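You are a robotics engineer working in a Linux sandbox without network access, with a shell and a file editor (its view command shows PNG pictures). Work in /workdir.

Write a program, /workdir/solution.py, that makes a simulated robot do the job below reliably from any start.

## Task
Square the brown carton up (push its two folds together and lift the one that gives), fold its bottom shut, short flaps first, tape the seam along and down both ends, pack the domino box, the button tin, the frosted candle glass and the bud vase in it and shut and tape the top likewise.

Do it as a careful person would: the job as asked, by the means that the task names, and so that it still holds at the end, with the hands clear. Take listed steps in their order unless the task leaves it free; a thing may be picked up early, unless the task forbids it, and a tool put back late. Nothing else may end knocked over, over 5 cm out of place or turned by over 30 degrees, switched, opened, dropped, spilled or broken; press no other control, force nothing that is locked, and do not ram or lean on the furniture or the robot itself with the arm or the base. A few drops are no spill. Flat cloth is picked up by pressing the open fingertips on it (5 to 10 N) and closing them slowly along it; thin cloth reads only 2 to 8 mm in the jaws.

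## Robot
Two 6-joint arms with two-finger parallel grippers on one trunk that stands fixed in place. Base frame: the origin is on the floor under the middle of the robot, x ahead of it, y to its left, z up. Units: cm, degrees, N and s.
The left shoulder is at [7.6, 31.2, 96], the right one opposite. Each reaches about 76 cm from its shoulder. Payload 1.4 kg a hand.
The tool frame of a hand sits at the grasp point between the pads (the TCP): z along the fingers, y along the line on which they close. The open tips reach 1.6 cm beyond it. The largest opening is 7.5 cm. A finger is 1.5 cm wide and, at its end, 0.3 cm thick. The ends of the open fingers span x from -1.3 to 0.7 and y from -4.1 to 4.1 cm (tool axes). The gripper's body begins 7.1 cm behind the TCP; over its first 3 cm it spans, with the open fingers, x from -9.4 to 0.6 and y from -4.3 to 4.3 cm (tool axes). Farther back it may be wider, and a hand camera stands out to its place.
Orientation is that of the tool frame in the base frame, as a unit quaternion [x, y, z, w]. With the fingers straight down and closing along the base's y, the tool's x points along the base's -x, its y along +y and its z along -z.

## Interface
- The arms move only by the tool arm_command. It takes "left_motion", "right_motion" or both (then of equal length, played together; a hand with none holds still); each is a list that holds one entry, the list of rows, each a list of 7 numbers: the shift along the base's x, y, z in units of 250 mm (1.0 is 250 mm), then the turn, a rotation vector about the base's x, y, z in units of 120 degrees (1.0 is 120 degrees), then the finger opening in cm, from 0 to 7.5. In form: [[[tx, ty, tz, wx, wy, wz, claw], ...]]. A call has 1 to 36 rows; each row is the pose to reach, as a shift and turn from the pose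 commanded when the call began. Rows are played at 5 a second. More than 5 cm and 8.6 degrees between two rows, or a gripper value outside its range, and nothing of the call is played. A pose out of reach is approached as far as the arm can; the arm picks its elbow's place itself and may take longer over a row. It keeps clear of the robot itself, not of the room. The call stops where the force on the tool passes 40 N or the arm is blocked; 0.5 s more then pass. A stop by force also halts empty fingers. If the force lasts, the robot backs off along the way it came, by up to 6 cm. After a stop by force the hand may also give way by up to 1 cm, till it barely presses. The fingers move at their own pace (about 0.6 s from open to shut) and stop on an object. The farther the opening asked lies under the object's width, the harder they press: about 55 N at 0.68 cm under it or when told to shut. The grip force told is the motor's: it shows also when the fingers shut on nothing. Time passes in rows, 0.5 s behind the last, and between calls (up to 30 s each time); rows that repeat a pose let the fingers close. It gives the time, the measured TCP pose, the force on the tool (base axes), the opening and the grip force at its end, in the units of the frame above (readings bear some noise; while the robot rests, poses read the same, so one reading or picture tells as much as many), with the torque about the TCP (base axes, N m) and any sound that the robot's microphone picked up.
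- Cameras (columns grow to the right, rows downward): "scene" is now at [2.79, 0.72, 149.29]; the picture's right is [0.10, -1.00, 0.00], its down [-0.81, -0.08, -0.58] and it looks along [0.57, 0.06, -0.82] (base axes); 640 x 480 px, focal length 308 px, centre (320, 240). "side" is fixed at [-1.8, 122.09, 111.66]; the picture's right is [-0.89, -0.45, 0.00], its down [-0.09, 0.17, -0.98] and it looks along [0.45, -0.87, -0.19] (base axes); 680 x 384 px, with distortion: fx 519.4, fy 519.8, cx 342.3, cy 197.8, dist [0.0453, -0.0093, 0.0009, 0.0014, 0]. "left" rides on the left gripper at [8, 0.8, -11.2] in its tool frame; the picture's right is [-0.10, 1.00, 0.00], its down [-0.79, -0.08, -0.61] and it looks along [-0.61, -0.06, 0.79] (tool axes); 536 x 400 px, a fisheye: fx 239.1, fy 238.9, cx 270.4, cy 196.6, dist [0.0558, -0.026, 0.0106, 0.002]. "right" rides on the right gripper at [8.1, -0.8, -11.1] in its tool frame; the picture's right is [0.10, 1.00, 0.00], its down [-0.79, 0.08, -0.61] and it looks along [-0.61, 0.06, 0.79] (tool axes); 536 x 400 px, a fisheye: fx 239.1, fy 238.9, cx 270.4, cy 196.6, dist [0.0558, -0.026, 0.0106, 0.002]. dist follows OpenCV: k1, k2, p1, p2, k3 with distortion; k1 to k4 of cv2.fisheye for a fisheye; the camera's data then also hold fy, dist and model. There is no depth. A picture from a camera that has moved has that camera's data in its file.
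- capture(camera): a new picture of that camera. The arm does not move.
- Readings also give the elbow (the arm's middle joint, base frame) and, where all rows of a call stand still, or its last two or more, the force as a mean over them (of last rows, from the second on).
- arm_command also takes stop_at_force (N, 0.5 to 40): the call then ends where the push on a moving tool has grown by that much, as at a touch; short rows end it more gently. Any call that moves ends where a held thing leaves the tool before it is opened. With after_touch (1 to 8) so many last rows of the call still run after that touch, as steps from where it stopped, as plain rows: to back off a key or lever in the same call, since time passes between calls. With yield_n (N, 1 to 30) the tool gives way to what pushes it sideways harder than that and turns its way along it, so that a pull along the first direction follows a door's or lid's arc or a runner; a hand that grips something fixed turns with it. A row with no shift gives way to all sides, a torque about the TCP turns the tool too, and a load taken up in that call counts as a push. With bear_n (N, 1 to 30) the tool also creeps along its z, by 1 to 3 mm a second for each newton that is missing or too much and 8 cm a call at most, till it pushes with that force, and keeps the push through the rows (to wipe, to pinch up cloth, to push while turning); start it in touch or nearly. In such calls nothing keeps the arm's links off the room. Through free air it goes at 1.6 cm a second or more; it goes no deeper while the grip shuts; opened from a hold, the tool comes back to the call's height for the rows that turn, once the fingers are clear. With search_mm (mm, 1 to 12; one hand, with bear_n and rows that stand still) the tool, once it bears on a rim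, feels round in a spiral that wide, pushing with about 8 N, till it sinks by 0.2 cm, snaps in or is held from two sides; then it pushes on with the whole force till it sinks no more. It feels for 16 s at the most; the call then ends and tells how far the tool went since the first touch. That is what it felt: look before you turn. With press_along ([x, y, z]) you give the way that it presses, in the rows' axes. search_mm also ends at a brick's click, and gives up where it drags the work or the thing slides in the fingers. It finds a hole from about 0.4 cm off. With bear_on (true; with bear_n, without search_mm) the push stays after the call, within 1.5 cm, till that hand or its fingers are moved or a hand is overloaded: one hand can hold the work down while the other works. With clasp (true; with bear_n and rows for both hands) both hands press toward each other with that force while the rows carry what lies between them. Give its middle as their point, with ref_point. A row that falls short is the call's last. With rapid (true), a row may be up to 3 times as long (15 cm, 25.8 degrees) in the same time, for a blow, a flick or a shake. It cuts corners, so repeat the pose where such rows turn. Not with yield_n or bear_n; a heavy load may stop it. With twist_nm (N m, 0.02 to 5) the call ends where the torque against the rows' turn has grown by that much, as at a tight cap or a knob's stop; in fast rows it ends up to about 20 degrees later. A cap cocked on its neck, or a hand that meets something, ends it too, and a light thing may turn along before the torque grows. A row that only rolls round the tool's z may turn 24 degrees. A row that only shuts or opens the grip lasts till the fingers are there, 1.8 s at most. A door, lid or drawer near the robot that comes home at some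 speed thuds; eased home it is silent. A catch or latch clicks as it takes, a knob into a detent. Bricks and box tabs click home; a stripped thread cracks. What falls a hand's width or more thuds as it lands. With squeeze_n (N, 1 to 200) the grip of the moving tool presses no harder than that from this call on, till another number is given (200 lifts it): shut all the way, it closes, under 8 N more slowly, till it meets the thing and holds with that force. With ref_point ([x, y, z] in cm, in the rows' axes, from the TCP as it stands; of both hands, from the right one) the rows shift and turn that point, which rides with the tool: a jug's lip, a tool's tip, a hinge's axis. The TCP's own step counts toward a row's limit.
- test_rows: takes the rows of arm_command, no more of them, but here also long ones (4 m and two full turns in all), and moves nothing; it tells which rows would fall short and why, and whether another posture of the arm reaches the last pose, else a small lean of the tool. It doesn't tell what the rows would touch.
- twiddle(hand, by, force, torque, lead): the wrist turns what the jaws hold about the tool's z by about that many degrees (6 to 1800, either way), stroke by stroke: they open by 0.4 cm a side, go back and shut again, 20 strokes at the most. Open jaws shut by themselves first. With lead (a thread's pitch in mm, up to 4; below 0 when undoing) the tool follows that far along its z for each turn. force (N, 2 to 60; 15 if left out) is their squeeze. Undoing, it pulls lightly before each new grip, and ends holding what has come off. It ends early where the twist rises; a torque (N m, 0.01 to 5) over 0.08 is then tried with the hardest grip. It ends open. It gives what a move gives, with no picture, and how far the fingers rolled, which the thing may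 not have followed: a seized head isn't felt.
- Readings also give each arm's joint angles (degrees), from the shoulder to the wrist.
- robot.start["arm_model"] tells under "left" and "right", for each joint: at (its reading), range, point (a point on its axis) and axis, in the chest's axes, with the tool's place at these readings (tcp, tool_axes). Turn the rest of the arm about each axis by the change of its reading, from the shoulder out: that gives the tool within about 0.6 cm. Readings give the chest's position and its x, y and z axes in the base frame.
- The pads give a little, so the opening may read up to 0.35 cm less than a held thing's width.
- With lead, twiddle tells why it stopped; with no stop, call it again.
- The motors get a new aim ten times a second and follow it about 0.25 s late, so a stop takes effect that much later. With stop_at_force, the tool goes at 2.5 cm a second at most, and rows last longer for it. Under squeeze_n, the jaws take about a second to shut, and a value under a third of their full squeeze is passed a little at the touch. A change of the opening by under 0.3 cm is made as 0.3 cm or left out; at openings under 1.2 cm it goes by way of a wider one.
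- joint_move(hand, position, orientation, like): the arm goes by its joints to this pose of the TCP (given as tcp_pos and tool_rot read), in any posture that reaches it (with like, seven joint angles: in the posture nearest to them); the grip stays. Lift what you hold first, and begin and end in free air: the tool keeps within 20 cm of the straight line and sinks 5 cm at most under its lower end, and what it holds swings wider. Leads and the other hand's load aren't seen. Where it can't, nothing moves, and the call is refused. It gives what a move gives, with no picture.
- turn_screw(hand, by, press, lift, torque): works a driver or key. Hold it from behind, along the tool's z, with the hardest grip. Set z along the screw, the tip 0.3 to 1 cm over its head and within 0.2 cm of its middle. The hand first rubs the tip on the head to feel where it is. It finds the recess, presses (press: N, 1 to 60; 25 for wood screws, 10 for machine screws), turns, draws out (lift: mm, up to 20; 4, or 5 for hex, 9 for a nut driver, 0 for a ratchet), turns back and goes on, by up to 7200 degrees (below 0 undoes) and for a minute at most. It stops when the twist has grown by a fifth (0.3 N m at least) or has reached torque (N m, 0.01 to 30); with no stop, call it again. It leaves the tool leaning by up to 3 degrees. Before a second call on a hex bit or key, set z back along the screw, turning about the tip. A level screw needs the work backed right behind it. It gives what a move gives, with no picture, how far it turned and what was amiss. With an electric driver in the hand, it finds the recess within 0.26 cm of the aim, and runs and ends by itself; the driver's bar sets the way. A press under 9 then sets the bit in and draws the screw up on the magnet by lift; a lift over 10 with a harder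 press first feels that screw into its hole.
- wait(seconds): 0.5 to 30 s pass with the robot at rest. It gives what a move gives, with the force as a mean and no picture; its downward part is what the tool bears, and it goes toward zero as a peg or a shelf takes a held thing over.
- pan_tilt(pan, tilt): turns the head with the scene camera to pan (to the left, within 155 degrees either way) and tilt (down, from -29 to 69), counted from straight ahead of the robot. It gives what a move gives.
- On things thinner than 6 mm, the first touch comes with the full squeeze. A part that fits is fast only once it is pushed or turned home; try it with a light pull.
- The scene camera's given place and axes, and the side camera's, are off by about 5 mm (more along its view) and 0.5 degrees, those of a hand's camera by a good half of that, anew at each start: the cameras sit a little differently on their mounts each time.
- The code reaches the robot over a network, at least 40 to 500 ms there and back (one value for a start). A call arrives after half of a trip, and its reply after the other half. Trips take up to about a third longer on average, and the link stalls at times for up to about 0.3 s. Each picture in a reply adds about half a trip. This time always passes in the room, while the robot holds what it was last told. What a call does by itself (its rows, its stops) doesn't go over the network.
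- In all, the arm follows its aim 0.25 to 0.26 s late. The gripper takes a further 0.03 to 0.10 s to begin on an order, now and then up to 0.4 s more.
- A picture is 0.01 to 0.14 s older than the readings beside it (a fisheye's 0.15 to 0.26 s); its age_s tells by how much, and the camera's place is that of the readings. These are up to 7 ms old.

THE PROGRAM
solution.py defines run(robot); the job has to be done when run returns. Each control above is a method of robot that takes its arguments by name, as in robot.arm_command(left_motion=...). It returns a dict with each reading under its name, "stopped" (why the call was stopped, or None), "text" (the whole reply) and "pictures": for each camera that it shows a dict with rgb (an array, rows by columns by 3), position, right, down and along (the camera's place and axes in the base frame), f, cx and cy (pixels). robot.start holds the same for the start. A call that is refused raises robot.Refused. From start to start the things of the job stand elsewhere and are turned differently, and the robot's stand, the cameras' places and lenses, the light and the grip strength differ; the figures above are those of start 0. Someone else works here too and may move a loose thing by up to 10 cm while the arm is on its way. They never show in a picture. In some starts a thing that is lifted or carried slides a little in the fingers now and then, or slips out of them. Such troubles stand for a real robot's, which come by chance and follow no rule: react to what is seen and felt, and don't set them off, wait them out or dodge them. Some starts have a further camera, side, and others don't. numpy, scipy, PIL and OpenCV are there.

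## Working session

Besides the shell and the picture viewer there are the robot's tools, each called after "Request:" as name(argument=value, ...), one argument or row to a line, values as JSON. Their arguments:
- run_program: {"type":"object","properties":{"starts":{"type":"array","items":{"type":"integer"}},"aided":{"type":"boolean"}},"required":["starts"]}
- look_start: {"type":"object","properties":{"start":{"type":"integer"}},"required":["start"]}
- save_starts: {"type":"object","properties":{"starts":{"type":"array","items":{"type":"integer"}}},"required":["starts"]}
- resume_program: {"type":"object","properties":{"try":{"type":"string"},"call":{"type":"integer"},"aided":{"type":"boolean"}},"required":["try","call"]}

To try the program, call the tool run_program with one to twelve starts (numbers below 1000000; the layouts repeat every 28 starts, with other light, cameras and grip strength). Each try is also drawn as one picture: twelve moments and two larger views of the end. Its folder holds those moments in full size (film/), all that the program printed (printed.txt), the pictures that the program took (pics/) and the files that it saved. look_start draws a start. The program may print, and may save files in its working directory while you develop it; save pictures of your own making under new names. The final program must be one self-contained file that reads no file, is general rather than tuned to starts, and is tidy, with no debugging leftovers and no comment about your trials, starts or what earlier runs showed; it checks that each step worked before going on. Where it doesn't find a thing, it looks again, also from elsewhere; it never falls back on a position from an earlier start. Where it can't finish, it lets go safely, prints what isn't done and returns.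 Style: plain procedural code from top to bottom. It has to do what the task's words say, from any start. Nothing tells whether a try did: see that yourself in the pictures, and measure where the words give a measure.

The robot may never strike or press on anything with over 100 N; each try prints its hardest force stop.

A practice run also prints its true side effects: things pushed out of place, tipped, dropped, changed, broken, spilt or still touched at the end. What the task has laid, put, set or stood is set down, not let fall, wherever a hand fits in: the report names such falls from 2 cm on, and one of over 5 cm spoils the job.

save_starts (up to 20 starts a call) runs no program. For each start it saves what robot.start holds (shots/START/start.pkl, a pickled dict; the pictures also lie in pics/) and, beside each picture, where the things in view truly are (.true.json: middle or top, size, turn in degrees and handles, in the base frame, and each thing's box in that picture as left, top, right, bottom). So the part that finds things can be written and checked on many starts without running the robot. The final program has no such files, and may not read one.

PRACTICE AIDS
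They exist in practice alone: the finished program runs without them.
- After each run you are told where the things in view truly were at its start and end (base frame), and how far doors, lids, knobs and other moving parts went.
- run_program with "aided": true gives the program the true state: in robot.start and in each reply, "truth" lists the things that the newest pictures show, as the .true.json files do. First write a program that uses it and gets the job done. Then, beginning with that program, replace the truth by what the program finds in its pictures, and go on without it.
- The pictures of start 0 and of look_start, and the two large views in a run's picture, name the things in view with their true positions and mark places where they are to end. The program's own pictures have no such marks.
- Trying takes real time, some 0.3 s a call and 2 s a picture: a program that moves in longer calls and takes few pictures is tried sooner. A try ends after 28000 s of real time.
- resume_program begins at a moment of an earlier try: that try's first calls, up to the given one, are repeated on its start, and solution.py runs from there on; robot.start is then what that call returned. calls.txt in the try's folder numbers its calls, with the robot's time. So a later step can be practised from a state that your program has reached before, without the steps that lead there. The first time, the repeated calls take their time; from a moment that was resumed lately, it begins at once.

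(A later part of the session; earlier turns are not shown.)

```bash
cd /workdir && cat src/35_hands.py src/40_carton.py src/42_turn.py
```

```text
# ---------------------------------------------------------------- taking things and setting them down

# For each thing: the hands that can pack it; its grip for that (height, way beyond its middle, lean); its place in the carton.
THINGS = {
    'domino box': dict(hands=('left', 'right'), height=2.6, beyond=4.2, lean=24, place=(3.5, -0.3)),
    'button tin': dict(hands=('left', 'right'), height=2.6, beyond=3.2, lean=20, place=(-3.4, -0.3)),
    'bud vase': dict(hands=('right',), height=6.8, beyond=0.0, lean=48, place=(3.0, 9.1)),
    'frosted candle glass': dict(hands=('right',), height=4.6, beyond=0.0, lean=45, place=(-3.0, 7.6)),
}
# The width that the fingers read, their squeeze, the weight, and how far ahead of the thing's middle that bears.
HANDLING = {
    'domino box': (4.85, 30, 1.8, 0), 'button tin': (5.05, 30, 1.0, 0), 'bud vase': (2.55, 30, 1.0, 0),
    'frosted candle glass': (5.25, 30, 1.0, 0), 'tape gun': (2.1, 200, 5.5, 3),
}
CARRY = 101.0
TRIED = {}      # where each thing lay when a hand last went for it


def hover(hand, p, R, width):
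    """A pose at carrying height over p, drawn in toward the shoulder as far as the arm's reach asks."""
    p = vec(*p[:2], max(CARRY, p[2]))
    inward = unit(vec(6, 30 * SIDE[hand], p[2]) - p)
    for _ in range(20):
        if joints_for(hand, p, R)[0][2] > 40:
            break
        p = p + inward
    return p, reachable(hand, p, R), width


def rise(hand, width):
    """Lifts the hand straight up, and on to carrying height."""
    p, R, _ = AIM[hand]
    move(**{hand: (p + 3 * Z, R, width)}, speed=8)
    move(**{hand: [(p + 9 * Z, reachable(hand, p + 9 * Z, R), width), hover(hand, p + 9 * Z, R, width)]}, speed=15)


def seen_aside(hand, name):
    """How far the hand's camera sees a thing off its place, square to the line of sight; None if it is not there."""
    pic = picture(hand)
    claim(pic, parts_of('leaflet'))
    shows, (middle, turn) = fit_thing(pic, name, WORLD[name], reach=5)
    off = vec(*(middle - WORLD[name][0][:2]), 0)
    sight = unit(vec(*middle, TABLE + SIZE[name][2] / 2) - pic['position'])
    aside = unit(pose(hand)[1][:, 1] * vec(1, 1, 0))
    aside = aside * (off @ aside) if name == 'tape gun' else off - sight * (off @ sight)
    print('hand sees', name, shows * 10, off, turn - WORLD[name][1], aside)
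    there = shows > 0.12 and np.linalg.norm(aside) < 2.8 and np.linalg.norm(off) < 5.5 and abs(turn - WORLD[name][1]) < 16
    return aside if there else None


def take(hand, name, p, R):
    """Takes hold of a thing. The hand's camera has to see it there, unless it has lain there since the last try."""
    (middle, turn), (width, squeeze, weight, ahead) = WORLD[name], HANDLING[name]
    before, TRIED[name] = TRIED.get(name, vec(0, 0)), middle[:2]
    over = vec(*p[:2], TABLE + SIZE[name][2] + 3)
    move(**{hand: swing(hand, hover(hand, p, R, 7.5)) + [(over + 2 * Z, R, 7.5), (over, R, 7.5)]})
    aside = seen_aside(hand, name)
    if aside is None and np.linalg.norm(before - middle[:2]) > 1:
        raise Trouble(f'the {name} is not where it was')
    aside = 0 * Z if aside is None else 0.6 * aside
    move(**{hand: [(over + aside - Z, R, 7.5), (p + aside, R, 7.5)]}, speed=6)
    grip(hand, 0, squeeze)
    print('width', name, opening(hand) * 10); tell(name)
    if abs(opening(hand) - width) > 0.7:
        raise Trouble(f'the {name} was missed')
    TAKEN[hand] = (p + aside, R)
    LOAD[hand] = (weight, R.T @ (vec(*middle[:2], p[2]) + ahead * rot(Z, turn) @ X - p))


def let_go(hand, width):
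    """Takes the push off a thing that has been set down, and opens the fingers."""
    p, R, _ = AIM[hand]
    LOAD[hand] = EMPTY
    move(**{hand: (vec(*p[:2], max(p[2], pose(hand)[0][2] - 0.3)), R, 0)})
    grip(hand, width)


def lower(hand, p, R):
    """Lowers the thing in the hand the last bit, lets go when the table bears it, and rises."""
    move(**{hand: (p + 4 * Z, R, 0)}, speed=10, turn=30)
    move(**{hand: (p - 0.2 * Z, R, 0)}, speed=4)
    let_go(hand, 7.5)
    rise(hand, 7.5)


def set_down(hand, p, R):
    move(**{hand: swing(hand, hover(hand, p, R, 0)) + [(p + 9 * Z, reachable(hand, p + 9 * Z, R), 0)]}, speed=15, turn=35)
    lower(hand, p, R)


def withdraw():
    """After a mishap: backs both hands off, puts back what one of them still carries, and takes them out to the sides."""
    ways = {}
    for hand in SIDE:
        LOAD[hand] = LOAD[hand] if opening(hand) > 1.2 else EMPTY
        (p, R), empty = pose(hand), LOAD[hand] is EMPTY
        width, back = min(opening(hand) + 2.2, 7.5) * empty, p + 2 * Z - 2.5 * R[:, 2]
        top = hover(hand, vec(*back[:2], 104 if empty else min(p[2] + 14, 116)), R, width)
        ways[hand] = [(p, R, AIM[hand][2])] + [(p, R, width)] * 4 + [(back, R, width), (vec(*back[:2], (back[2] + top[0][2]) / 2), R, width), top]
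    move(**ways, speed=10)
    for hand in SIDE:
        if LOAD[hand] is not EMPTY:
            set_down(hand, *TAKEN[hand])
    rest('left', 'right')


# ---------------------------------------------------------------- making up the carton

def drag(middle, to, spin):
    """Presses on the flat carton with both hands and slides it over the table. A hand that trails pulls harder."""
    def spot(hand, f):
        return middle + f * (to - middle) + rot(Z, (f - 0.5) * spin) @ Y * 10 * SIDE[hand] + Z

    def hand_at(hand, f, up=0.0, push=0 * Z):
        outward = spot(hand, f) - vec(6, 30 * SIDE[hand], TABLE + 1)
        return tips_at(hand, spot(hand, f) + up * Z, leaning(unit(outward), 8), 0, push)
    move(**{hand: swing(hand, hand_at(hand, 0, 16)) for hand in SIDE})
    move(**{hand: hand_at(hand, 0, 2.5) for hand in SIDE})
    move(**{hand: hand_at(hand, 0, 0, -6 * Z) for hand in SIDE}, speed=4)
    landed = {hand: fingertips(hand) - spot(hand, 0) for hand in SIDE}
    pull = {hand: capped(spot(hand, 1) - spot(hand, 0), 3) for hand in SIDE}
    for f in (0.25, 0.5, 0.75, 1, 1, 1):
        move(**{hand: hand_at(hand, f, 0, pull[hand] - 6.5 * Z) for hand in SIDE}, speed=7)
        for hand in SIDE:
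            pull[hand] = capped(pull[hand] + vec(0.9, 0.9, 0) * (spot(hand, f) + landed[hand] - fingertips(hand)), 6)
    move(**{hand: [hand_at(hand, 1, 0, -4 * Z), hand_at(hand, 1, 2), hand_at(hand, 1, 16)] for hand in SIDE}, speed=15)


def square_up(middle, A, widths):
    """Pushes the two folds together and lifts the right one, which gives.

    The lower finger of each hand rests on the table, so the opening sets the height at which the upper one meets
    its fold."""
    along = A[:, 1]
    R = {hand: A @ rot(X, -28 * SIDE[hand]) @ DOWN for hand in SIDE}
    width = dict(zip(SIDE, widths))

    def before(hand, up):
        return tips_at(hand, middle + SIDE[hand] * (20.5 + 0.44 * width[hand]) * along + up * Z, R[hand], width[hand])

    def pushing(hand, p, push):
        return (*loaded(hand, p, R[hand], push), width[hand])

    def arc(angle):
        return right + 15 * (along * (1 - cos(angle)) + Z * sin(angle))

    def squeeze(*steps):
        move(left=[pushing('left', left, -force * along - 5 * Z) for angle, force in steps],
             right=[pushing('right', arc(angle), force * unit(left - arc(angle))) for angle, force in steps], speed=7)
        angles()
    move(**{hand: swing(hand, before(hand, 17)) for hand in SIDE})
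    move(**{hand: before(hand, 2.4) for hand in SIDE})
    move(**{hand: before(hand, -0.4) for hand in SIDE}, speed=3)
    left, right = (pose(hand)[0] for hand in SIDE)
    move(left=pushing('left', left, -along - 5 * Z),
         right=[pushing('right', right + far * along, 2.5 * along - 3 * Z) for far in (0, 4.2)], speed=4)
    left, right = (vec(*pose(hand)[0][:2], p[2]) for hand, p in zip(SIDE, (left, right)))
    squeeze((0, 12), (3, 22), (10, 22), (16, 16), (24, 13))
    squeeze((32, 11), (44, 9), (56, 7), (70, 6), (84, 5))
    squeeze((70, 2), (55, 1), (42, 0))
    move(right=[shifted('right', 4 * Z - 3 * along), shifted('right', 9 * Z - 4 * along)],
         left=[before('left', 2), before('left', 17)], speed=12)


def pinch(hand, force):
    """Shuts the fingers on one layer of card."""
    width = grip(hand, 0, force); angles()
    if not 0.12 < width < 0.55:
        raise Trouble('a flap was missed')


def flap_grip(root, A, slope, lean=54):
    """The right hand's pose on the flap that points to the robot from root and rises by slope."""
    d = A @ rot(Y, slope) @ X
    return root - 5.0 * d, frame(d * cos(lean) + A[:, 1] * sin(lean), d)


def stand_up(root, A, end):
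    """Pinches the upper bottom flap of the lying carton and stands it bottom up. The hand keeps its hold.

    The wrist cannot come level with the flap, so the hand rises while it shuts and the carton tilts into its grip."""
    B, R = A @ rot(Y, 42), flap_grip(root, A, 42)[1]

    def under(ahead, up, width):
        return root + A @ vec(ahead - 7.5, 0, up) + B @ vec(2.8, 0, width / 2), R, width
    move(right=swing('right', under(-6, 9, 7.5)))
    move(right=[under(-5.5, 0.7, 7.5), under(0.3, 0.3, 7.5), under(0.3, 0.5, 4.4)], speed=7); angles()
    move(right=[under(1.5, 3.5, 3.2), under(2.7, 6.5, 2.2), under(4, 9.5, 0), under(5, 12.5, 0)], speed=8, squeeze_n=200); angles()
    pinch('right', 200)
    move(right=[(*flap_grip(vec(*root[:2], TABLE + 22), A, 65), 0), (*flap_grip(end + vec(-5, 0, 5), np.eye(3), 90), 0),
                (*flap_grip(end + vec(-1, 0, 3), np.eye(3), 95), 0)], speed=8, turn=30); angles()
    move(right=[(*flap_grip(end + by, np.eye(3), slope), 0) for by, slope in ((vec(-1, 0, 1), 97), (-0.3 * Z, 95))], speed=4); angles()


# ---------------------------------------------------------------- folding flaps

def hinge(mid, A, side):
    """The middle of an upper flap's crease, and the way out from it."""
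    return mid + A @ (side * vec(7.67, 11.17, 0)) + Z * (5.1 if side[0] else 4.7), A @ side


def astride(hand, root, out, toward, lean, width, up=5.0, roll=0.0, push=(0, 0, 0)):
    """The pose with a finger on either side of a standing flap, rolled inward about its crease."""
    Q = rot(np.cross(out, Z), roll)
    return tips_at(hand, root + up * Q[:, 2], Q @ leaning(toward, lean), width, push)


def facing(hand, root, out, inward, up, lean, sideways=0.0, down=0.0, width=4.0):
    """The pose of a hand that comes from outside a wall, with its fingertips so far inward and up from the crease."""
    return tips_at(hand, root - inward * out + up * Z, leaning(-out, lean), width, -sideways * out - down * Z)


def on_flap(hand, root, out, angle, lean, force, width=4.0):
    """The pose with the fingertips on a flap that is folded in by angle, pushing square to it."""
    c, s, slope = cos(angle), sin(angle), max(angle, 24)
    return facing(hand, root, out, 5.7 * s - 0.5 * c, 5.7 * c + 0.5 * s, lean, force * cos(slope), force * sin(slope), width)


def push_flap(hand, root, out, angle, goal, leans, backing):
    """Pushes a flap on from an angle to the goal: harder where it holds back, farther out where the fingertips slip.

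    The hand's lean goes from the first of the leans to the second; backing gives the other hand's pose for a force and its slope."""
    force, slip = 3.0, 0.0
    for _ in range(24):
        ahead = angle + 12
        aim = root + slip * (Z * cos(angle) - out * sin(angle))
        move(**{hand: on_flap(hand, aim, out, ahead, np.interp(ahead, (42, 80), leans), force),
                OTHER[hand]: backing(force, max(ahead, 24))}, speed=6); angles()
        tip = fingertips(hand) - root
        angle, lever = bearing((tip[2], -tip @ out)) + 5, np.hypot(tip[2], tip @ out)
        force, slip = max(2.0, force + 0.13 * (ahead - angle)), np.clip(slip + 0.5 * (5.4 - lever), 0, 2)
        print('    push', angle, force, lever, slip)
        if force > 15 or lever < 2.5:
            break
        if angle > goal:
            return
    raise Trouble('a flap is stuck')


def take_far_flap(root, A, end):
    """Pinches the far flap of the carton that stands bottom up, and slides it into place. The hand keeps its hold."""
    p, R = flap_grip(root, A, 90)
    ajar = p + 1.5 * A[:, 0]
    move(right=swing('right', (ajar + 8 * Z, R, 7.5)))
    move(right=[(ajar, R, 7.5), (p, R, 3)], speed=7)
    pinch('right', 200)
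    move(right=(*flap_grip(end, np.eye(3), 95), 0), speed=6, turn=25)


def bend_walls(mid, shear):
    """With the right hand still on the far flap: takes the near one, and bends the walls over so that they stay open.

    The left hand goes in at the flap's middle, where the tube is wide, and opens it as it slides toward the corner."""
    def holds(shear, force=0.0, width=0.0, along=6.0, lean=42, up=4.5):
        across, push = 7.67 * rot(Z, shear) @ X, force * rot(Z, shear) @ Y
        return dict(left=astride('left', mid - across + vec(0, along, 5.1), -X, -Y, lean, width, up, push=-push),
                    right=(*loaded('right', *flap_grip(mid + across + 4.9 * Z, np.eye(3), 96), push), 0))

    def go(*steps, **how):
        move(**{hand: [holds(*step)[hand] for step in steps] for hand in SIDE}, **how); angles()
    move(left=swing('left', holds(shear, 0, 7.5, -0.5, 25, 11)['left']))
    go((shear, 0, 7.5, -0.5, 25), speed=8)
    go((max(shear, -48), 0, 2.6, 0, 25), (-32, 0, 1.6, 4, 36), (-28, 0, 1.6), speed=6)
    pinch('left', 200)
    go((-25, 2), (-10, 3), (10, 4), (28, 5), (45, 5), speed=5)
    go((30, 2), (15, 0), (0, 0), speed=5)
    grip('left', 5)
    move(left=holds(0, 0, 5, up=12)['left'], speed=10); angles()


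def fold_first(mid, angle):
    """With the right hand still on the far flap: sets the walls square, and folds the left flap, which keeps them so.

    The flap is first rolled in between the long ones in a pinch. Then it is pushed near the held corner, where the
    push does not shear the tube. If it jams, the right hand rocks the tube to and fro through its square shape."""
    sway = itertools.cycle((1, -1))

    def anchor(slope, push=0.0):
        return (*loaded('right', *flap_grip(mid + vec(7.67, 0, 4.9), np.eye(3), slope), push * Y), 0)
    root, out = hinge(mid, np.eye(3), Y)
    flap = ('left', root + 2.8 * X, out, X, 50)
    ajar = ('left', root + 2.8 * X + (1 - 3.75 * sin(angle)) * out, out, X, 50, 7.5)
    move(left=swing('left', astride(*ajar, up=12)), right=anchor(99))
    move(left=astride(*ajar), speed=10)
    move(left=[astride(*flap, 4), astride(*flap, 2)], speed=4)
    pinch('left', 40)
    for roll in (16, 26, 35, 43):
        move(left=astride(*flap, 0, roll=roll), speed=6, turn=25); angles()
        if np.linalg.norm(rotvec(pose('left')[1] @ AIM['left'][1].T)) > 4.5:
            break
    move(left=[astride(*flap, width, up, 0.45 * roll) for width, up in ((0, 5), (4, 5), (4, 12))], speed=8); angles()
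    corner = root + 4.2 * X
    move(left=[facing('left', corner, out, -1, 11, 42), facing('left', corner, out, -1, 5.8, 42)], right=anchor(97))
    push_flap('left', corner, out, 8, 72, (43, 43), lambda force, _: anchor(97, 0.5 * force * next(sway) if force > 4.5 else 0))
    move(left=[on_flap('left', corner, out, 35, 42, 0), facing('left', corner, out, 1, 10, 40)], right=anchor(97), speed=10); angles()
    crease_down(mid - 2 * X, np.eye(3), left=135)
    grip('right', 4)
    move(right=shifted('right', vec(0, -5, 6)), speed=12)


def fold(hand, mid, A, side, lean=42):
    """Pushes a flap over with one hand while the other, at this lean, backs the opposite wall.

    Till the crease has given, the hand is kept upright, so that its sloping side bears on the flap's rim."""
    other, (root, out), wall = OTHER[hand], hinge(mid, A, side), hinge(mid, A, -side)

    def backing(force, slope=0.0):
        return facing(other, *wall, -0.5, -1.2, lean, force * cos(slope), width=6)
    above, beside = facing(other, *wall, -4.5, 11, lean, width=6), facing(other, *wall, -3, -1.2, lean, width=6)
    move(**{hand: swing(hand, facing(hand, root, out, -6, 11, 25)), other: swing(other, above)})
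    move(**{hand: facing(hand, root, out, -5.5, 5.6, 16), other: beside})
    move(**{hand: on_flap(hand, root, out, -20, 11, 0), other: backing(0.5)}, speed=6)
    push_flap(hand, root, out, -20, 68, (10, 37), backing)
    move(**{hand: on_flap(hand, root, out, 92, 38, 8), other: backing(0.5)}, speed=6); angles()
    move(**{hand: [on_flap(hand, root, out, 50, 45, 0), facing(hand, root, out, -2, 11, 45)], other: [beside, above]}, speed=12)
    angles()


def crease_down(mid, A, **depths):
    """Each of the named hands bends the half folded short flap on its side so far down; bent far, it stays level."""
    flaps = {hand: (hand, *hinge(mid, A, SIDE[hand] * Y)) for hand in depths}
    down = ((35, 42, 0), (60, 40, 1), (80, 38, 3), (97, 36, 4), (115, 32, 4), (135, 26, 4))
    move(**{hand: swing(hand, facing(*flaps[hand], 1, 10, 40)) for hand in depths})
    move(**{hand: [on_flap(*flaps[hand], *step) for step in down if step[0] <= depths[hand]] for hand in depths}, speed=6); angles()
    for hand in depths:
        if depths[hand] > 135:
            move(**{hand: [on_flap(*flaps[hand], *step) for step in ((152, 15, 4), (depths[hand], 9, 4))]}, speed=6); angles()
            move(**{hand: [on_flap(*flaps[hand], *step) for step in ((152, 15, 1), (130, 27, 1))]}, speed=10)
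    move(**{hand: [on_flap(*flaps[hand], *step, 0) for step in ((min(depths[hand] * 0.8, 110), 32), (75, 36), (40, 40))]
            + [facing(*flaps[hand], -4, 12, 40)] for hand in depths}, speed=12); angles()


def turn_carton(mid, A, to, B):
    """Pinches the near long flap with the left hand, and slides and turns the carton over the table."""
    def on_way(f, width, up=5.0):
        Q = turned(f * rotvec(B @ A.T)) @ A
        root, out = hinge(mid + f * (to - mid), Q, -X)
        return astride('left', root + 4 * Q[:, 1], out, -Q[:, 1], 42, width, up)
    move(left=swing('left', on_way(0, 7, 11)))
    move(left=on_way(0, 7, 4), speed=8)
    pinch('left', 40)
    move(left=[on_way(f, 0, 4.2) for f in (0.25, 0.5, 0.75, 1)], speed=8, turn=25); angles()
    grip('left', 5); angles()
    move(left=on_way(1, 5, 12), speed=10)


def catch_short(mid, A):
    """Keeps the left flap down with one hand, and rolls the far flap in over it with the other."""
    short, (root, out) = ('left', *hinge(mid, A, Y)), hinge(mid, A, X)
    flap = ('right', root - 7.5 * A[:, 1], out, A[:, 1], 62)
    move(left=swing('left', facing(*short, 1, 10, 45)), right=swing('right', astride(*flap, 7, 11)))
    move(left=[on_flap(*short, *step) for step in ((45, 48, 0), (75, 46, 1), (88, 45, 2))], right=astride(*flap, 7, 4.5), speed=7); angles()
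    pinch('right', 200)
    for roll in (20, 40, 55, 64):
        move(right=astride(*flap, 0, 4.5, roll, push=-3 * Z - 2 * out), speed=6, turn=25); angles()
    move(right=[astride(*flap, 0, 4.5, 36), astride(*flap, 3, 4.5, 34), astride(*flap, 3, 12, 25)], speed=8); angles()
    move(left=[on_flap(*short, 60, 45, 0), facing(*short, -3, 11, 45)], speed=10); angles()


# ---------------------------------------------------------------- turning the carton over

def on_corner(hand, at, Q, pitch, gap, push):
    """The pose with the outer pad on a long wall, so far from the point at; the other finger is before the end wall."""
    s = SIDE[hand]
    B = Q @ rot(Y, pitch) @ rot(Z, -42 * s)
    R = frame(B[:, 0], -B[:, 2])
    tip = at + s * gap * Q[:, 1]
    p = tip - 1.6 * B[:, 0] - 3.0 * s * B[:, 1]
    return (*loaded(hand, p, R, push * (0.1 * Z - s * Q[:, 1]), R.T @ (tip - p)), 6.0)


def steer(mid, A, to, B):
    """Takes the long walls of the folded carton between the hands' outer pads, and slides and turns it over the table."""
    def at(hand, f, up, gap, push):
        Q = turned(f * rotvec(B @ A.T)) @ A @ rot(Z, -90)
        return on_corner(hand, mid + f * (to - mid) + up * Z, Q, 70, gap, push)

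    def go(*steps, **how):
        move(**{hand: [at(hand, *step) for step in steps] for hand in SIDE}, **how); body()
    move(**{hand: swing(hand, at(hand, 0, 15, 11, 0)) + [at(hand, 0, 7, 10.5, 0)] for hand in SIDE})
    go((0, 3.2, 10, 0), (0, 3.2, 7.9, 0), (0, 3.2, 7.9, 4), speed=5)
    go(*[(f, 3.2, 7.9, 4) for f in (0.25, 0.5, 0.75, 1, 1)], speed=6, turn=20)
    go((1, 3.2, 7.9, 0), (1, 3.6, 10, 0), (1, 15, 11, 0), speed=10)


def tip_over(mid, A, to):
    """Lifts the near end of the bottom-up carton between both hands, and stands the carton on its far end."""
    Q = A @ rot(Z, -90)
    ahead = Q[:, 0]

    def go(*steps, **how):
        move(**{hand: [on_corner(hand, at, Q, *step) for at, *step in steps] for hand in SIDE}, **how)
    start, end = mid - 7.3 * ahead + 0.5 * Z, vec(*to[:2], TABLE + 18.7)
    move(**{hand: swing(hand, on_corner(hand, start - 3 * ahead + 12 * Z, Q, 45, 11, 0)) for hand in SIDE})
    go((start - 2.5 * ahead + 4 * Z, 25, 10, 0), speed=10)
    go((start - 2.3 * ahead + 0.5 * Z, 16, 9.7, 0), speed=6)
    go(*[(start + 0.5 * ahead, 14, gap, push) for gap, push in ((9, 0), (7.9, 0), (7.9, 4))], speed=4); body()
    for f, up in ((0.1, 4), (0.3, 7), (0.5, 8), (0.75, 6), (1, 2.5)):
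        go((start + f * (end - start) + up * Z, 14 + 76 * f, 7.9, 4.5), speed=8, turn=25); body()
    go((end - 0.5 * Z, 90, 7.9, 4), speed=4); body()
    go((end, 90, 7.9, 0), (end + Z, 90, 10, 0), (end + 9 * Z, 70, 14, 0), speed=6); body()


def set_upright(root, A, to):
    """Pinches the upper short flap of the carton that stands on its end, and sets the carton on its bottom."""
    p, R = flap_grip(root, A, 8, 35)
    back = p - 7 * R[:, 2]
    move(right=swing('right', (back + 6 * Z, R, 7.5)))
    move(right=[(back + 0.5 * Z, R, 7.5), (p + 0.5 * Z, R, 7.5)], speed=8); body()
    pinch('right', 30); body()
    B, half = rot(Z, -90), rot(Z, (bearing(A[:, 0]) - 90) / 2)
    end = vec(*to[:2], TABLE + 10.05) + 11.17 * B[:, 0]
    steps = ((root + 5 * Z, A, 20), ((root + end) / 2 + 10 * Z, half, 60), (end + 6 * Z, B, 95))
    for step in steps:
        move(right=(*flap_grip(*step, 35), 0), speed=8, turn=30); body()
    move(right=(*flap_grip(end - 0.4 * Z, B, 92, 35), 0), speed=4); body()
    grip('right', 4)
    move(right=shifted('right', 8 * Z), speed=10); body()
```

```bash
cd /workdir && cat src/45_tape.py src/50_things.py
```

```text
# ---------------------------------------------------------------- the tape gun

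# Points in the gun's own axes: toward its nose, toward its roll, and up as it lies on the table.
HANDLE = vec(-5.3, -1.72, -0.7)
ROLLER = vec(14.1, -5.1, 0)
# The two holds on the gun: the point that is gripped, and the tool's axes.
CARRYING = (vec(-8.5, -1.72, -0.7), DOWN)
WORKING = (HANDLE, rot(Y, -10) @ DOWN @ rot(Z, 180))


def gun_grasp(place, point, axes):
    B = rot(Z, place[1])
    return vec(*place[0][:2], TABLE + 2.6) + B @ point, B @ axes


def gun_at(mid, A, spot, tilt, ahead=0.0, down=0.0, roller=ROLLER):
    """The pose with the roller at a spot (across, along, up) of the carton, pushing along the seam and down.

    Where the arm would be nearly stretched, the gun is tilted less."""
    for slope in tilt - np.arange(11):
        nose, roll = A @ vec(0, -cos(slope), -sin(slope)), A @ vec(0, -sin(slope), cos(slope))
        B = np.column_stack([nose, roll, np.cross(nose, roll)])
        p, R = mid + A @ spot + B @ (HANDLE - roller), B @ WORKING[1]
        if joints_for('right', p, R)[0][2] > 48:
            break
    return (*loaded('right', p, R, ahead * A[:, 1] - down * Z, WORKING[1].T @ (roller - HANDLE)), 0)


def on_gun(points):
    """Where the arm's readings put these points of the gun in the hand."""
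    p, R = pose('right')
    return p + (points - HANDLE) @ WORKING[1] @ R.T


def roller_astray(pic, A):
    """How far from where the arm's readings put it a picture shows the band of yellow tape under the roller."""
    band = on_gun(ROLLER + rounded((0.3, -2.4), (0.3, 2.4), middle=(0.85, -0.7)))
    view = zoomed(pic, band, 5, 220)
    yellow = np.clip(-6 * view['tints'][..., 1] - 2, -1, 1)

    def worth(off):
        inside = paint(view, [band + A @ vec(*off, 0)]) > 0
        return yellow[inside].sum() / max(inside.sum(), 1) - spill(yellow, inside) - 0.003 * np.linalg.norm(off) ** 3
    starts = itertools.product((-2, 0, 2), range(-3, 4))
    off, shows = max((climb(worth, start, vec(0.8, 0.8)) for start in starts), key=lambda found: found[1])
    print('roller', off, shows * 10)
    return vec(*off, 0) * (shows > 0.1)


def tape_missing(mid, A):
    """How many cm of the seam and of the near end show no tape."""
    pic = picture('scene')
    line = [(0, along, 5.6) for along in np.arange(-10.5, 10.6, 0.5)] + [(0, 11.4, up) for up in np.arange(2, 4.6, 0.5)]
    pixels = project(pic, mid + (np.array(line)[:, None] + np.arange(-1.0, 1.1, 0.5)[:, None] * X) @ A.T).astype(np.float32)
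    tape = cv2.remap(likeness(pic['tints'], 'orange').astype(np.float32), pixels[..., 0], pixels[..., 1], cv2.INTER_LINEAR)
    print('tape', ''.join('%d' % np.clip(5 * (v + 1), 0, 9) for v in tape.mean(1)))
    return 0.5 * (tape.mean(1) < 0.3).sum()


def tape(mid, A, strokes):
    """Holds the flaps shut and runs the gun up the far end, along the seam and down the near end.

    The stroke is added to strokes once the far end is taped. Before each edge the push is taken off, or the soft
    arm would fling the roller over it."""
    roller = ROLLER.copy()  # where the roller truly is in the gun's axes, as far as that has been seen and felt
    trim = np.zeros(3)      # how much farther the arm has to be sent to get it to a spot
    sounds = []

    def go(along, up, tilt, ahead=0.0, down=0.0, free=(0, 0)):
        spot, droop = vec(0, along, up), 3 * (roller - ROLLER)[1]
        sounds.append(move(right=gun_at(mid, A, spot + trim, tilt + droop, ahead, down, roller), speed=5, turn=20))
        at = A.T @ (on_gun(roller) - mid)
        trim[:] = np.clip(trim + np.clip(spot - at, -2, 2) * vec(0.4, *free), -2.5, 2.5)
        roll_log((along, up, tilt, ahead, down), at, trim, sounds[-1] + ' ' + str(roller - ROLLER))
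        if abs(at[0]) > 3 or (down and at[2] < 4) or (down > 3 and at[1] < along - 2.5):
            raise Trouble('the roller has left the seam')
        return at

    def truly_off(by):
        roller[:] += WORKING[1] @ pose('right')[1].T @ A @ by

    def astride_seam(along, up, down, width, lean, ahead=0.0):
        return tips_at('left', mid + A @ vec(0, along, up), leaning(-A @ rot(Z, -24) @ Y, lean), width, ahead * A[:, 1] - down * Z)

    def beside_seam(across, up, down, lean, ahead=0.0):
        return tips_at('left', mid + A @ vec(across, -2, up), leaning(-A[:, 0], lean), 6, ahead * A[:, 1] - down * Z)

    # Shut the flaps, and see where the carton and the roller have got to.
    move(left=swing('left', astride_seam(5.5, 16, 0, 7.5, 34)))
    move(left=[astride_seam(5.5, *step) for step in ((9.5, 0, 7.5, 34), (7.5, 10, 7.5, 34), (6, 16, 6, 34), (6, 18, 5.5, 34, -1.5))], speed=6); angles()
    move(right=swing('right', gun_at(mid, A, vec(-14, -12, 12), 72)), speed=12, turn=30)
    move(right=gun_at(mid, A, vec(-8.5, -12, 9), 77), speed=5)
    call('wait', seconds=1)
    pic = picture('scene')
    _, shows, numbers = fit_carton(pic, vec(*carton_numbers()[:4], 90, 90, 90, 90))
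    print('held', shows * 10, numbers, numbers[:3] - carton_numbers()[:3])
    if shows < 0.5 or numbers[4:6].min() < 75:
        raise Trouble('the flaps do not lie shut')
    expect(mid=numbers[:2], turn=numbers[2], flaps=[90, 90, 90, 90])
    mid, A = vec(*numbers[:2], mid[2]), rot(Z, numbers[2]); mark('aim')
    truly_off(roller_astray(pic, A) - (0.25, -0.5, 1.0)[len(strokes) % 3] * X)

    # The far end. Fresh tape is heard to rip off the roll; if it is not, the roller is too far to one side.
    go(-15, 8, 78)
    for dodge in (0, 1.1, -2.2):
        truly_off(dodge * X)
        go(-14.5, 0.4, 84)
        go(-14.5, -0.8, 84, free=(0, 0.6))
        sounds.clear()
        at, up = go(-12.6, -0.8, 84, 7), -0.8
        while at[2] < 3.5 and up < 8:
            up += 1.2 if at[2] < 1.5 else 0.7
            at = go(-12.6, up, 84, 7)
        if 'rip' in ''.join(sounds):
            break
        go(-13.5, up, 84)
    else:
        raise Trouble('the tape does not stick to the far end')
    strokes.append(mid)
    at = go(-12.6, up, 83, 1.5)
    truly_off(np.clip(-12.3 - at[1], -1.5, 1) * Y)
    while at[2] < 5.8 and up < 12:
        up += 0.8
        at = go(-12.6, up, 83, 1.5)

    # The seam. Halfway, the left hand makes way for the gun.
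    for _ in range(6):
        if go(-9.6, 6.9, 80, 0, 0.5, (0.5, 0))[1] > -10.3:
            break
    for along, tilt, down in ((-10.2, 77, 4), (-10.0, 75, 8), (-7.5, 73, 9)):
        go(along, 6.7, tilt, 0, down, (0.6, 0))
    move(left=astride_seam(6, 6, 14, 5.5, 47), speed=6, turn=20)
    at = go(-3, 6.7, 72, 0, 9, (0.6, 0))
    truly_off(vec(-0.15, 0, 6.5 - at[2])); mark('half')
    move(left=[astride_seam(7, 6, 0, 5.5, 47), astride_seam(8, 8.5, 0, 5.5, 47)], speed=8); angles()
    move(left=[shifted('left', 12 * A[:, 0], 6), beside_seam(13, 10, 0, 47)])
    move(left=[beside_seam(*step, 47) for step in ((6, 8, 0), (5.7, 6, 0), (5.7, 6, 17))], speed=6); angles()
    for along, tilt, down in ((3, 55, 9), (7, 46, 9), (10.2, 41, 8)):
        truly_off((6.5 - go(along, 6.7, tilt, 0, down, (0.6, 0))[2]) * Z)

    # The near end, with the left hand back by the seam, and a tilt that brings the blade to the tape.
    move(left=[beside_seam(*step) for step in ((5.7, 6, 0, 47), (5.7, 8, 0, 47), (2, 8, 0, 34), (2, 6, 0, 34), (2, 6, 20, 34),
                                               (2, 6, 20, 34, 2.5))], speed=8); angles()
    go(11.0, 6.7, 40, 0, 3)
    truly_off(0.55 * X)
    for along, up in ((14.2, 6.9), (14.2, 3.8), (13.4, 3.4)):
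        go(along, up, 38, free=(0.6, 0.6 * (up < 5)))
    for up, push in ((3.3, 3), (3.3, 7), (1.5, 7), (0.2, 7), (0.2, 7), (0.2, 7)):
        if go(12.6, up, 38 if up > 3 else 41, -push, 0, (0, 0.6))[2] < 0.7:
            break
    for tilt, push in ((46, 6), (51, 4.5), (55, 3)):
        if 'snap' not in ''.join(sounds).split('rip')[-1]:
            go(12.6, 0.3, tilt, -push)
    move(right=gun_at(mid, A, vec(0, 16, 2), 50, roller=roller), speed=5)
    move(right=[gun_at(mid, A, vec(0, 17, 13), 55), gun_at(mid, A, vec(-15, 9, 14), 48)], speed=12)
    move(left=[beside_seam(*step) for step in ((2, 6, 20, 34), (2, 6, 0, 34), (9, 15, 0, 47))], speed=8); angles()


# ---------------------------------------------------------------- the things to pack

def footprint(name):
    """Balls that cover a thing's foot."""
    (middle, axes, half) = block_of(name)
    return np.array([(*(middle + f * (half[0] - half[1] + 0.6) * axes[:, 0])[:2], TABLE, half[1]) for f in (-1, 0, 1)])


def grasp_pose(name, place, hold):
    """The hand's pose for a hold (way round, lean, way beyond the middle, skew, slant) of a thing at a place."""
    (middle, turn), (way, lean, beyond, skew, slant) = place, hold
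    along = rot(Z, turn + way) @ X
    p = vec(*middle[:2], TABLE + THINGS[name]['height'] + abs(slant) / 35) + beyond * along
    return p, rot(along, slant) @ leaning(rot(Z, skew) @ along, lean)


def around(name, later=False):
    """The blocks that stand around a thing: now, or later when its turn to be packed has come."""
    gone = ['carton', 'tape gun'] + list(THINGS)[:list(THINGS).index(name)] if later else []
    come = [(vec(*PLACES['packing'], TABLE), np.eye(3), vec(9, 12.5, 18)), block_of('tape gun', PLACES['gun ready'])] if later else []
    return [block_of(other) for other in WORLD if other not in gone + [name]] + come + [side_wall()]


def ease(hand, p, R, blocks, width=7.5):
    """How much room, in cm, a pose leaves to the joints' ends and to everything around."""
    joints = min(room(hand, p, R), room(hand, p + 5 * Z, R) + 4) / 4
    if joints < 0.5:
        return joints - 5
    fist = hand_balls(hand, p, R, width)
    balls = np.vstack([fist, arm_balls(hand, p, R)])
    gaps = [gap_to_block(balls, *block) for block in blocks]
    return min(2.5, joints, *gaps, (balls[:, 2] - balls[:, 3]).min() - TABLE + 1, gap_to_trunk(fist))


def best_holds(hand, name, place, holds, blocks):
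    """The holds that will do, each behind its worth and its hand, the best first."""
    rated = [(ease(hand, *grasp_pose(name, place, hold), blocks), hold) for hold in holds]
    return sorted(((gap - abs(hold[1] - 35) / 100 - abs(hold[2]) / 20 - abs(hold[3]) / 15 - abs(hold[4]) / 8, hand, hold)
                   for gap, hold in rated if gap > 1), reverse=True)


def packing_holds(name, later=False):
    thing = THINGS[name]
    turns = itertools.product(range(-90, 91, 10), [0]) if is_round(name) else itertools.product((0, 180), (0, -12, 12))
    holds = [(way, thing['lean'], thing['beyond'], skew, 0) for way, skew in turns]
    return sorted((found for hand in thing['hands'] for found in best_holds(hand, name, WORLD[name], holds, around(name, later))),
                  reverse=True)


def any_holds(hand, name, place, blocks):
    end = SIZE[name][0] / 2 - 2
    if is_round(name):
        holds = itertools.product(range(-90, 91, 15), (20, 35, 45, 52, 60), [0], [0], [0])
    else:
        holds = itertools.product((0, 180), (0, 15, 30, 42, 52), (0, -end, end), (0, -12, 12, -22, 22), (0, -14, 14))
    return best_holds(hand, name, place, holds, blocks)


def free_spots(name, zones):
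    """Spots on the table that are clear of the zones and of all else, with their distance from the nearest."""
    blocks = zones + around(name)
    spots = []
    for x, y in itertools.product(np.arange(28, 70, 3.0), np.arange(-56, 57, 3.0)):
        ball = vec(x, y, TABLE + 0.5, SIZE[name][0] / 2)[None]
        gap = min(*(gap_to_block(ball, *block) for block in blocks), inside_table(ball[0]) - ball[0, 3] - 2)
        if gap > 2 and min(np.hypot(x - 6, y - 30), np.hypot(x - 6, y + 30)) < 63:
            spots.append((min(gap, 6), vec(x, y)))
    return spots


def plan_shift(name, zones, handy_only):
    """A hand, a hold and a new place for a thing; if may be, one where it can be taken for packing."""
    thing, plans = THINGS[name], []
    spots, now, later = free_spots(name, zones), around(name), around(name, True)
    for hand in SIDE:
        holds, packer = any_holds(hand, name, WORLD[name], now), hand if hand in thing['hands'] else OTHER[hand]
        for (worth, _, hold), (gap, spot) in itertools.product(holds[:1] + holds[1:9:3], spots):
            outward = bearing(spot - vec(6, 30 * SIDE[packer]))
            for swivel in (0, -25, 25):
                place = (spot, outward + swivel - hold[0])
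                there = ease(hand, *grasp_pose(name, place, (*hold[:3], 0, 0)), now)
                if there > 1.2:
                    handy = ease(packer, *grasp_pose(name, place, (hold[0], thing['lean'], thing['beyond'], 0, 0)), later)
                    far = np.linalg.norm(spot - WORLD[name][0][:2])
                    use = min(handy, 2) if handy > 1.5 else -np.linalg.norm(spot - vec(6, 30 * SIDE[packer])) / 3
                    if handy > 1.5 or not handy_only:
                        plans.append((worth + there + use + gap / 3 - far / 40 - abs(swivel) / 100, hand, hold, place))
    return max(plans, key=lambda plan: plan[0])[1:] if plans else None


def shift(name, zones, handy_only=False):
    """Puts a thing where it is out of the zones and handy. Tells whether there was a way to take hold of it."""
    plan = plan_shift(name, zones, handy_only)
    print('plan', name, plan)
    if plan:
        hand, hold, place = plan
        take(hand, name, *grasp_pose(name, WORLD[name], hold))
        rise(hand, 0)
        set_down(hand, *grasp_pose(name, place, (*hold[:3], 0, 0)))
        WORLD[name] = (place[0], 0 if is_round(name) else place[1])
        rest(hand)
    return bool(plan)


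def plan_draw(name):
    """A hand, its axes and a way along which a flat thing can be drawn to where it can be gripped."""
    (middle, turn), blocks, plans = WORLD[name], around(name), []
    top = vec(*middle[:2], TABLE + SIZE[name][2])
    for heading in range(75, 286, 15):
        for far in range(2, 25, 2):
            way = far * rot(Z, heading) @ X
            if min(gap_to_block(footprint(name) + vec(*way, 0), *block) for block in blocks) < 0.9:
                break
            holds = [any_holds(hand, name, (top + way, turn), blocks)[:1] for hand in SIDE] if far % 4 == 0 else []
            plans += [(worth - far / 8, way) for found in holds for worth, *_ in found]
    for _, way in sorted(plans, key=lambda plan: -plan[0]):
        poses = []
        for hand, lean, roll in itertools.product(SIDE, (35, 45, 55), (-90, 0, 90)):
            R = leaning(unit(top - vec(6, 30 * SIDE[hand], top[2])), lean) @ rot(Z, roll)
            poses.append((min(ease(hand, top + f * way - 1.5 * R[:, 2], R, blocks, 0) for f in (0, 0.5, 1)) - lean / 200, hand, R))
        gap, hand, R = max(poses, key=lambda one: one[0])
        if gap > 1:
            return hand, R, way
    return None


def draw_nearer(name):
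    """Presses on a flat thing that cannot be gripped where it lies, and slides it over the table."""
    plan = None if is_round(name) else plan_draw(name)
    print('draw', name, plan)
    if plan:
        hand, R, way = plan
        top = vec(*WORLD[name][0][:2], TABLE + SIZE[name][2])

        def on(f, up, down=0.0):
            return tips_at(hand, top + f * way + up * Z, R, 0, down * (0.4 * unit(way) * (f > 0) - Z))
        move(**{hand: swing(hand, hover(hand, *on(0, 0))) + [on(0, 7), on(0, 2)]})
        move(**{hand: on(0, 0, 4)}, speed=3)
        move(**{hand: [on(0.1, 0, 4), on(1, 0, 4)]}, speed=5)
        move(**{hand: on(1, 1)}, speed=8)
        rise(hand, 0)
        rest(hand)
        WORLD[name] = (top + way, WORLD[name][1])
    return bool(plan)


def free_up(name, zones):
    """For a thing that no hand can grip: moves off its nearest neighbour, or else slides it to a better place."""
    middle = WORLD[name][0][:2]
    if any(any_holds(hand, name, WORLD[name], around(name)) for hand in SIDE):
        return False
    near = (vec(*middle, TABLE) - 3 * X, np.eye(3), vec(14, 14, 5))
    apart = sorted((np.linalg.norm(WORLD[other][0][:2] - middle), other) for other in THINGS if other in WORLD and other != name)
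    return any(shift(other, zones + [near]) for far, other in apart if far < 13) or draw_nearer(name)


def put_in(hand, name, mid, A):
    """Sets the thing in the hand down in the carton. The hand goes in and out through the middle of the opening."""
    thing = THINGS[name]
    across, along = thing['place']
    ahead, width = -SIDE[hand] * A[:, 1], opening(hand) + 0.9
    slant = rot(A[:, 1], -np.sign(across) * 12)
    R = slant @ leaning(ahead, thing['lean'])
    p = vec(*mid[:2], TABLE + 1.15 + thing['height']) + A @ vec(across - np.sign(across) * 0.3, along, 0) + thing['beyond'] * ahead
    entry = p + ahead * (3 + thing['lean'] / 15 - (p - mid) @ ahead) - 0.5 * across * A[:, 0]
    top = vec(*entry[:2], TABLE + 19.5 + thing['height'])
    move(**{hand: swing(hand, (top + 2 * Z, R, 0)) + [(top, R, 0)]}, speed=15)
    angles(); tell(name)
    move(**{hand: [(vec(*entry[:2], TABLE + 13 + thing['height']), R, 0), (entry + 6 * Z, R, 0), (p + 4 * Z, R, 0)]}, speed=8)
    angles(); tell(name)
    move(**{hand: (p - 0.7 * Z, R, 0)}, speed=4)
    angles(); tell(name)
    if pose(hand)[0][2] > p[2] + 2:
        raise Trouble(f'the {name} does not go down to the bottom of the carton')
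    del WORLD[name]
    PACKED.append(name)
    let_go(hand, width)
    move(**{hand: [(p + 3.5 * slant[:, 2], R, width), (entry + 7 * Z, R, width), (top, R, width)]}, speed=8)
    angles(); tell(name)
```

```bash
cd /workdir && cat src/60_job.py; cat dev/main.py; cat build.py
```

```text
# ---------------------------------------------------------------- the job

def choose_places():
    """Places for the work on the carton: within both arms' reach, on the table, and clear of the shakers."""
    (ahead, beside), flat, nearest = WORLD['tall shaker'][0][:2], CARTON['mid'], EDGES['near']
    folding = vec(max(42.0, nearest + 9.5), min(-3.5, beside - 21))
    PLACES.update(flat=vec(np.clip(flat[0], max(43.5, nearest + 11.5), np.clip(nearest + 28, 45, 48)), beside - 34.5, TABLE),
                  folding=folding, packing=vec(max(43.0, folding[0]), folding[1]))
    for end, least, across in (('bottom', 46.0, min(0.0, beside - np.interp(ahead, (33, 39), (30.5, 20)))), ('top', nearest + 13, min(2.0, beside - 20))):
        PLACES[end] = (vec(max(least, 6 + np.sqrt(49 ** 2 - (across + 30) ** 2)), across), 76 + across)


def gun_ease(place, hold):
    return ease('right', *gun_grasp(place, *hold), [side_wall()])


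def gun_place(turns, *holds):
    """A place for the gun, as far right as the wall and the wrist allow for these holds."""
    ahead = max(32.0, EDGES['near'] + 12)
    for aside, turn in itertools.product(np.arange(13, 24, 0.5), turns):
        middle = vec(ahead, EDGES['right'] + aside, 0) - rot(Z, turn) @ HANDLE
        if min(gun_ease((middle, turn + off), hold) for hold in holds for off in (-6, 3)) > 1.2:
            return middle[:2], turn
    raise Trouble('there is no place for the tape gun')


def work_zones():
    """Blocks on the table that the carton and the hands are going to sweep."""
    start, turn, goal = vec(*CARTON['mid'][:2], TABLE), CARTON['turn'], PLACES['flat']
    zones = [(start + f * (goal - start), rot(Z, (1 - f) * turn), vec(12.6, 18.7, 5)) for f in np.arange(1, 7) / 6]
    return zones + [(goal + 3.5 * X, np.eye(3), vec(8, 29, 5)), (vec(45.5, PLACES['folding'][1] + 1, TABLE), np.eye(3), vec(13, 17.5, 5)),
                    block_of('tape gun', PLACES['gun ready'])]


# Each of the following steps looks first. It tells that its work is done, or else it does the next part of it.

def survey():
    rest('left', 'right')
    call('pan_tilt', pan=0, tilt=55)
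    look_for('carton', 'tape gun', 'tall shaker')
    choose_places(); print(PLACES)
    calibrate()
    EDGES.clear()
    look_for('carton', 'tape gun', *THINGS)
    PLACES.update({'gun aside': gun_place([5], CARRYING), 'gun ready': gun_place(range(10, 60, 2), CARRYING, WORKING)}); print(PLACES['gun aside'], PLACES['gun ready'])
    return True


def move_gun(place):
    """Lays the tape gun at one of its places. If it has come to lie a little askew there, the hand aims off the other way."""
    look_for('tape gun')
    middle, turn = found = WORLD['tape gun']
    to = PLACES.get(place, found)
    askew = wrap(turn - to[1])
    there = np.linalg.norm(middle[:2] - to[0][:2]) < 3 and abs(askew) < 15
    if there and (place != 'gun ready' or gun_ease(found, WORKING) > -0.5):
        return True
    take('right', 'tape gun', *gun_grasp(found, *CARRYING))
    PLACES.setdefault('gun home', found)
    move(right=shifted('right', 4 * Z), speed=6)
    lower('right', *gun_grasp((to[0], to[1] - np.clip(askew, -10, 10) * there), *CARRYING))
    WORLD['tape gun'] = to
    rest('right')


def make_room():
    """Takes the things out of the way, as far as that can be done."""
    see_carton()
    look()
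    zones = work_zones()
    in_the_way = [name for name in THINGS if min(gap_to_block(footprint(name), *zone) for zone in zones) < 1]
    return not (any(shift(name, zones) for name in in_the_way) or any(free_up(name, zones) for name in in_the_way))


def place_flat():
    mid, _ = see_carton()
    off, turn = PLACES['flat'][:2] - mid[:2], wrap(CARTON['turn'])
    if -2.5 < off[0] < 1.5 and abs(off[1]) < 1.5 and abs(turn) < 6:
        return True
    part = min(1.0, 38 / max(abs(turn), 1))
    to = vec(*(mid[:2] + part * off), TABLE)
    expect(mid=to, turn=turn * (1 - part))
    drag(vec(*mid[:2], TABLE), to, -part * turn)
    rest('left', 'right')


def prepare(name):
    """While the carton is still flat: puts a thing where it can be taken for packing, as far as that can be done."""
    look_for(name)
    return packing_holds(name, later=True) or not (shift(name, work_zones(), handy_only=True) or free_up(name, work_zones()))


def open_carton(widths):
    """Squares the flat carton up, stands it bottom up, and folds the first short flap, which keeps it square."""
    mid, A = see_carton()
    shear, goal = CARTON['shear'], vec(*PLACES['folding'], TABLE + 12.6)
    across = 7.67 * rot(Z, shear) @ X
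    if CARTON['stance'] is STANDING:
        if abs(shear) < 15 and CARTON['flaps'][2] > 55:
            return True
        take_far_flap(mid + A @ across + 5.1 * Z, A, goal + across + 5.1 * Z)
    elif shear > -70 and np.abs(mid - PLACES['flat'])[:2].max() < 7 and abs(wrap(CARTON['turn'])) < 20:
        expect(stance=STANDING, mid=goal, turn=0.0)
        stand_up(mid + A @ (LYING @ across - 5.1 * X), A, goal + across + 5.1 * Z)
    else:
        if place_flat():
            expect(mid=mid + 2 * A[:, 1], shear=-55.0)
            square_up(vec(*mid[:2], TABLE), A, next(widths))
            rest('left', 'right')
        return False
    expect(mid=goal, turn=0.0, shear=-5.0)
    if shear < -20:
        bend_walls(goal, shear); mark('bent')
    expect(shear=-2.0, flaps=[0, 0, 75, 0])
    fold_first(goal, CARTON['flaps'][2])
    rest('left', 'right')


def in_place(mid, A, place, turn, slack, bring=turn_carton):
    """Tells whether the standing carton is at a place; if not, it is brought there."""
    if np.linalg.norm(mid[:2] - place) < slack and abs(wrap(CARTON['turn'] - turn)) < 3 * slack:
        return True
    expect(mid=place, turn=turn)
    bring(mid, A, vec(*place, mid[2]), rot(Z, turn))
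    rest('left', 'right')
    return False


def shut_short_flaps():
    """Folds the short flaps in. At the top, things are under the left one, so a long flap has to keep it down."""
    mid, A = see_carton()
    (far, near, left, right), top = CARTON['flaps'], CARTON['shut']
    if min(left, right) > 70:
        return True
    if not in_place(mid, A, PLACES['packing' if top else 'folding'], 0.0, 4.5):
        return False
    if left < 25:
        expect(flaps=[far, near, 50, right])
        fold('left', mid, A, Y)
    elif right < 25:
        expect(flaps=[far, near, left, 50])
        fold('right', mid, A, -Y, 30)
    elif right < 70 or not top:
        expect(flaps=[far, near, 55 if top else 90, 90])
        crease_down(mid, A, left=97 if top else 165, right=165)
    else:
        expect(flaps=[28, near, 86, 86])
        catch_short(mid, A)
    rest('left', 'right')


def shut_long_flaps(folded):
    mid, A = see_carton()
    flaps, top = list(CARTON['flaps']), CARTON['shut']
    sides = [side for side in ((0, 1) if top else (1, 0)) if side not in folded or flaps[side] < 35]
    if not sides:
        return True
    if not folded and not in_place(mid, A, *PLACES['top' if top else 'bottom'], 2.5):
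        return False
    flaps[sides[0]] = 48
    expect(flaps=flaps)
    fold(('left', 'right')[sides[0]], mid, A, (X, -X)[sides[0]])
    folded.append(sides[0])
    rest('left', 'right')


def seal(strokes):
    """Tapes the flaps shut. While the tape leaves a gap, one more stroke is made a little to the side."""
    mid, A = see_carton()
    if strokes and min(CARTON['flaps'][:2]) > 70 and tape_missing(mid, A) < 1:
        return True
    if len(strokes) < 5 and in_place(mid, A, *PLACES['top' if CARTON['shut'] else 'bottom'], 5, steer) and move_gun('gun ready'):
        take('right', 'tape gun', *gun_grasp(WORLD['tape gun'], *WORKING))
        move(right=shifted('right', 4 * Z), speed=6)
        move(right=shifted('right', 18 * Z), speed=12)
        tape(*see_carton(), strokes)
        set_down('right', *TAKEN['right'])
        rest('left', 'right')


def turn_over():
    mid, A = see_carton()
    if CARTON['stance'] is ON_END:
        expect(stance=STANDING, mid=PLACES['packing'], turn=0.0)
        set_upright(mid + 11.17 * Z - 4.7 * A[:, 0], A, PLACES['packing'])
    elif CARTON['shut']:
        return in_place(mid, A, PLACES['packing'], 0.0, 3.5)
    elif in_place(mid, A, vec(48.5, PLACES['folding'][1] + 1), 88.0, 2.5, steer):
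        expect(stance=ON_END, shut=True, mid=PLACES['folding'] + vec(2, 2.5), turn=CARTON['turn'] - 90, flaps=[0, 0, 0, 0])
        tip_over(mid, A, PLACES['folding'] + vec(2, 2.5))
    rest('left', 'right')


def pack(name):
    mid, A = see_carton()
    if name in PACKED or not in_place(mid, A, PLACES['packing'], 0.0, 4.5):
        return name in PACKED
    look_for(name)
    holds = packing_holds(name)
    print('pack hold', holds[:1])
    if holds:
        _, hand, hold = holds[0]
        take(hand, name, *grasp_pose(name, WORLD[name], hold))
        rise(hand, 0)
        put_in(hand, name, mid, A)
        rest(hand)
    elif not (shift(name, []) or free_up(name, [])):
        raise Trouble(f'there is no way to take hold of the {name}')


def insist(tries, step, *arguments):
    """Repeats a step till it finds its work done, and tells whether it did. After a mishap the hands let go first."""
    mishap = False
    for number in range(tries + 1):
        try:
            if mishap:
                withdraw()
            mishap = False
            if number < tries and step(*arguments):
                return True
        except Trouble as trouble:
            print('Trouble:', trouble)
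            mishap = True
    return False


def run(robot):
    dev_begin(robot)
    widths = itertools.cycle(((0.4, 1.3), (0.4, 1.05), (0.4, 1.55), (0.0, 1.3), (0.7, 1.3)))
    work = [('finding the things', 3, survey),
            ('laying the tape gun aside', 6, move_gun, 'gun aside'),
            ('making room', 12, make_room),
            ('sliding the flat carton into place', 8, place_flat),
            *[(f'laying the {name} ready', 6, prepare, name) for name in THINGS],
            ('making room', 6, make_room),
            ('squaring the carton up', 14, open_carton, widths),
            ('folding the short bottom flaps', 8, shut_short_flaps),
            ('folding the long bottom flaps', 8, shut_long_flaps, []),
            ('taping the bottom', 11, seal, []),
            ('turning the carton over', 11, turn_over),
            *[(f'packing the {name}', 9, pack, name) for name in THINGS],
            ('folding the short top flaps', 10, shut_short_flaps),
            ('folding the long top flaps', 8, shut_long_flaps, []),
            ('taping the top', 11, seal, [])]
    while work and insist(*work[0][1:]):
        del work[0]
    undone = [task[0] for task in work]
    if not insist(6, move_gun, 'gun home'):
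        undone.append('putting the tape gun back')
    print('Not done: ' + ', '.join(undone) if undone else 'The carton is packed and taped shut.')


run = guarded(run)
"""build.py main.py [run call]: solution.py = src + hooks + dev overrides + main; build.py final: src alone."""
import sys, glob, pickle, base64, os
src = ''.join(open(f).read() for f in sorted(glob.glob('/workdir/src/*.py')))
if sys.argv[1] != 'final':
    res = None
    if len(sys.argv) > 2:
        d = '/workdir/runs/' + sys.argv[2]
        d = d if os.path.isdir(d) else sorted(glob.glob(d + '*'))[0]
        f = open(d + '/rec.pkl', 'rb'); hit = None
        while True:
            try: e = pickle.load(f)
            except EOFError: break
            if e['n'] == int(sys.argv[3]): hit = e
        assert hit, 'no such call'
        res = base64.b64encode(pickle.dumps({k: hit[k] for k in ('n', 'aim', 'truth', 'state') if k in hit})).decode()
    src += open('/workdir/dev/hooks.py').read() + '\nRESUME = %r\n' % res + ''.join(open(f).read() for f in os.environ.get('EXTRA', '').split()) + open(sys.argv[1]).read()
open('/workdir/solution.py', 'w').write(src)
compile(src, 'solution.py', 'exec')
```

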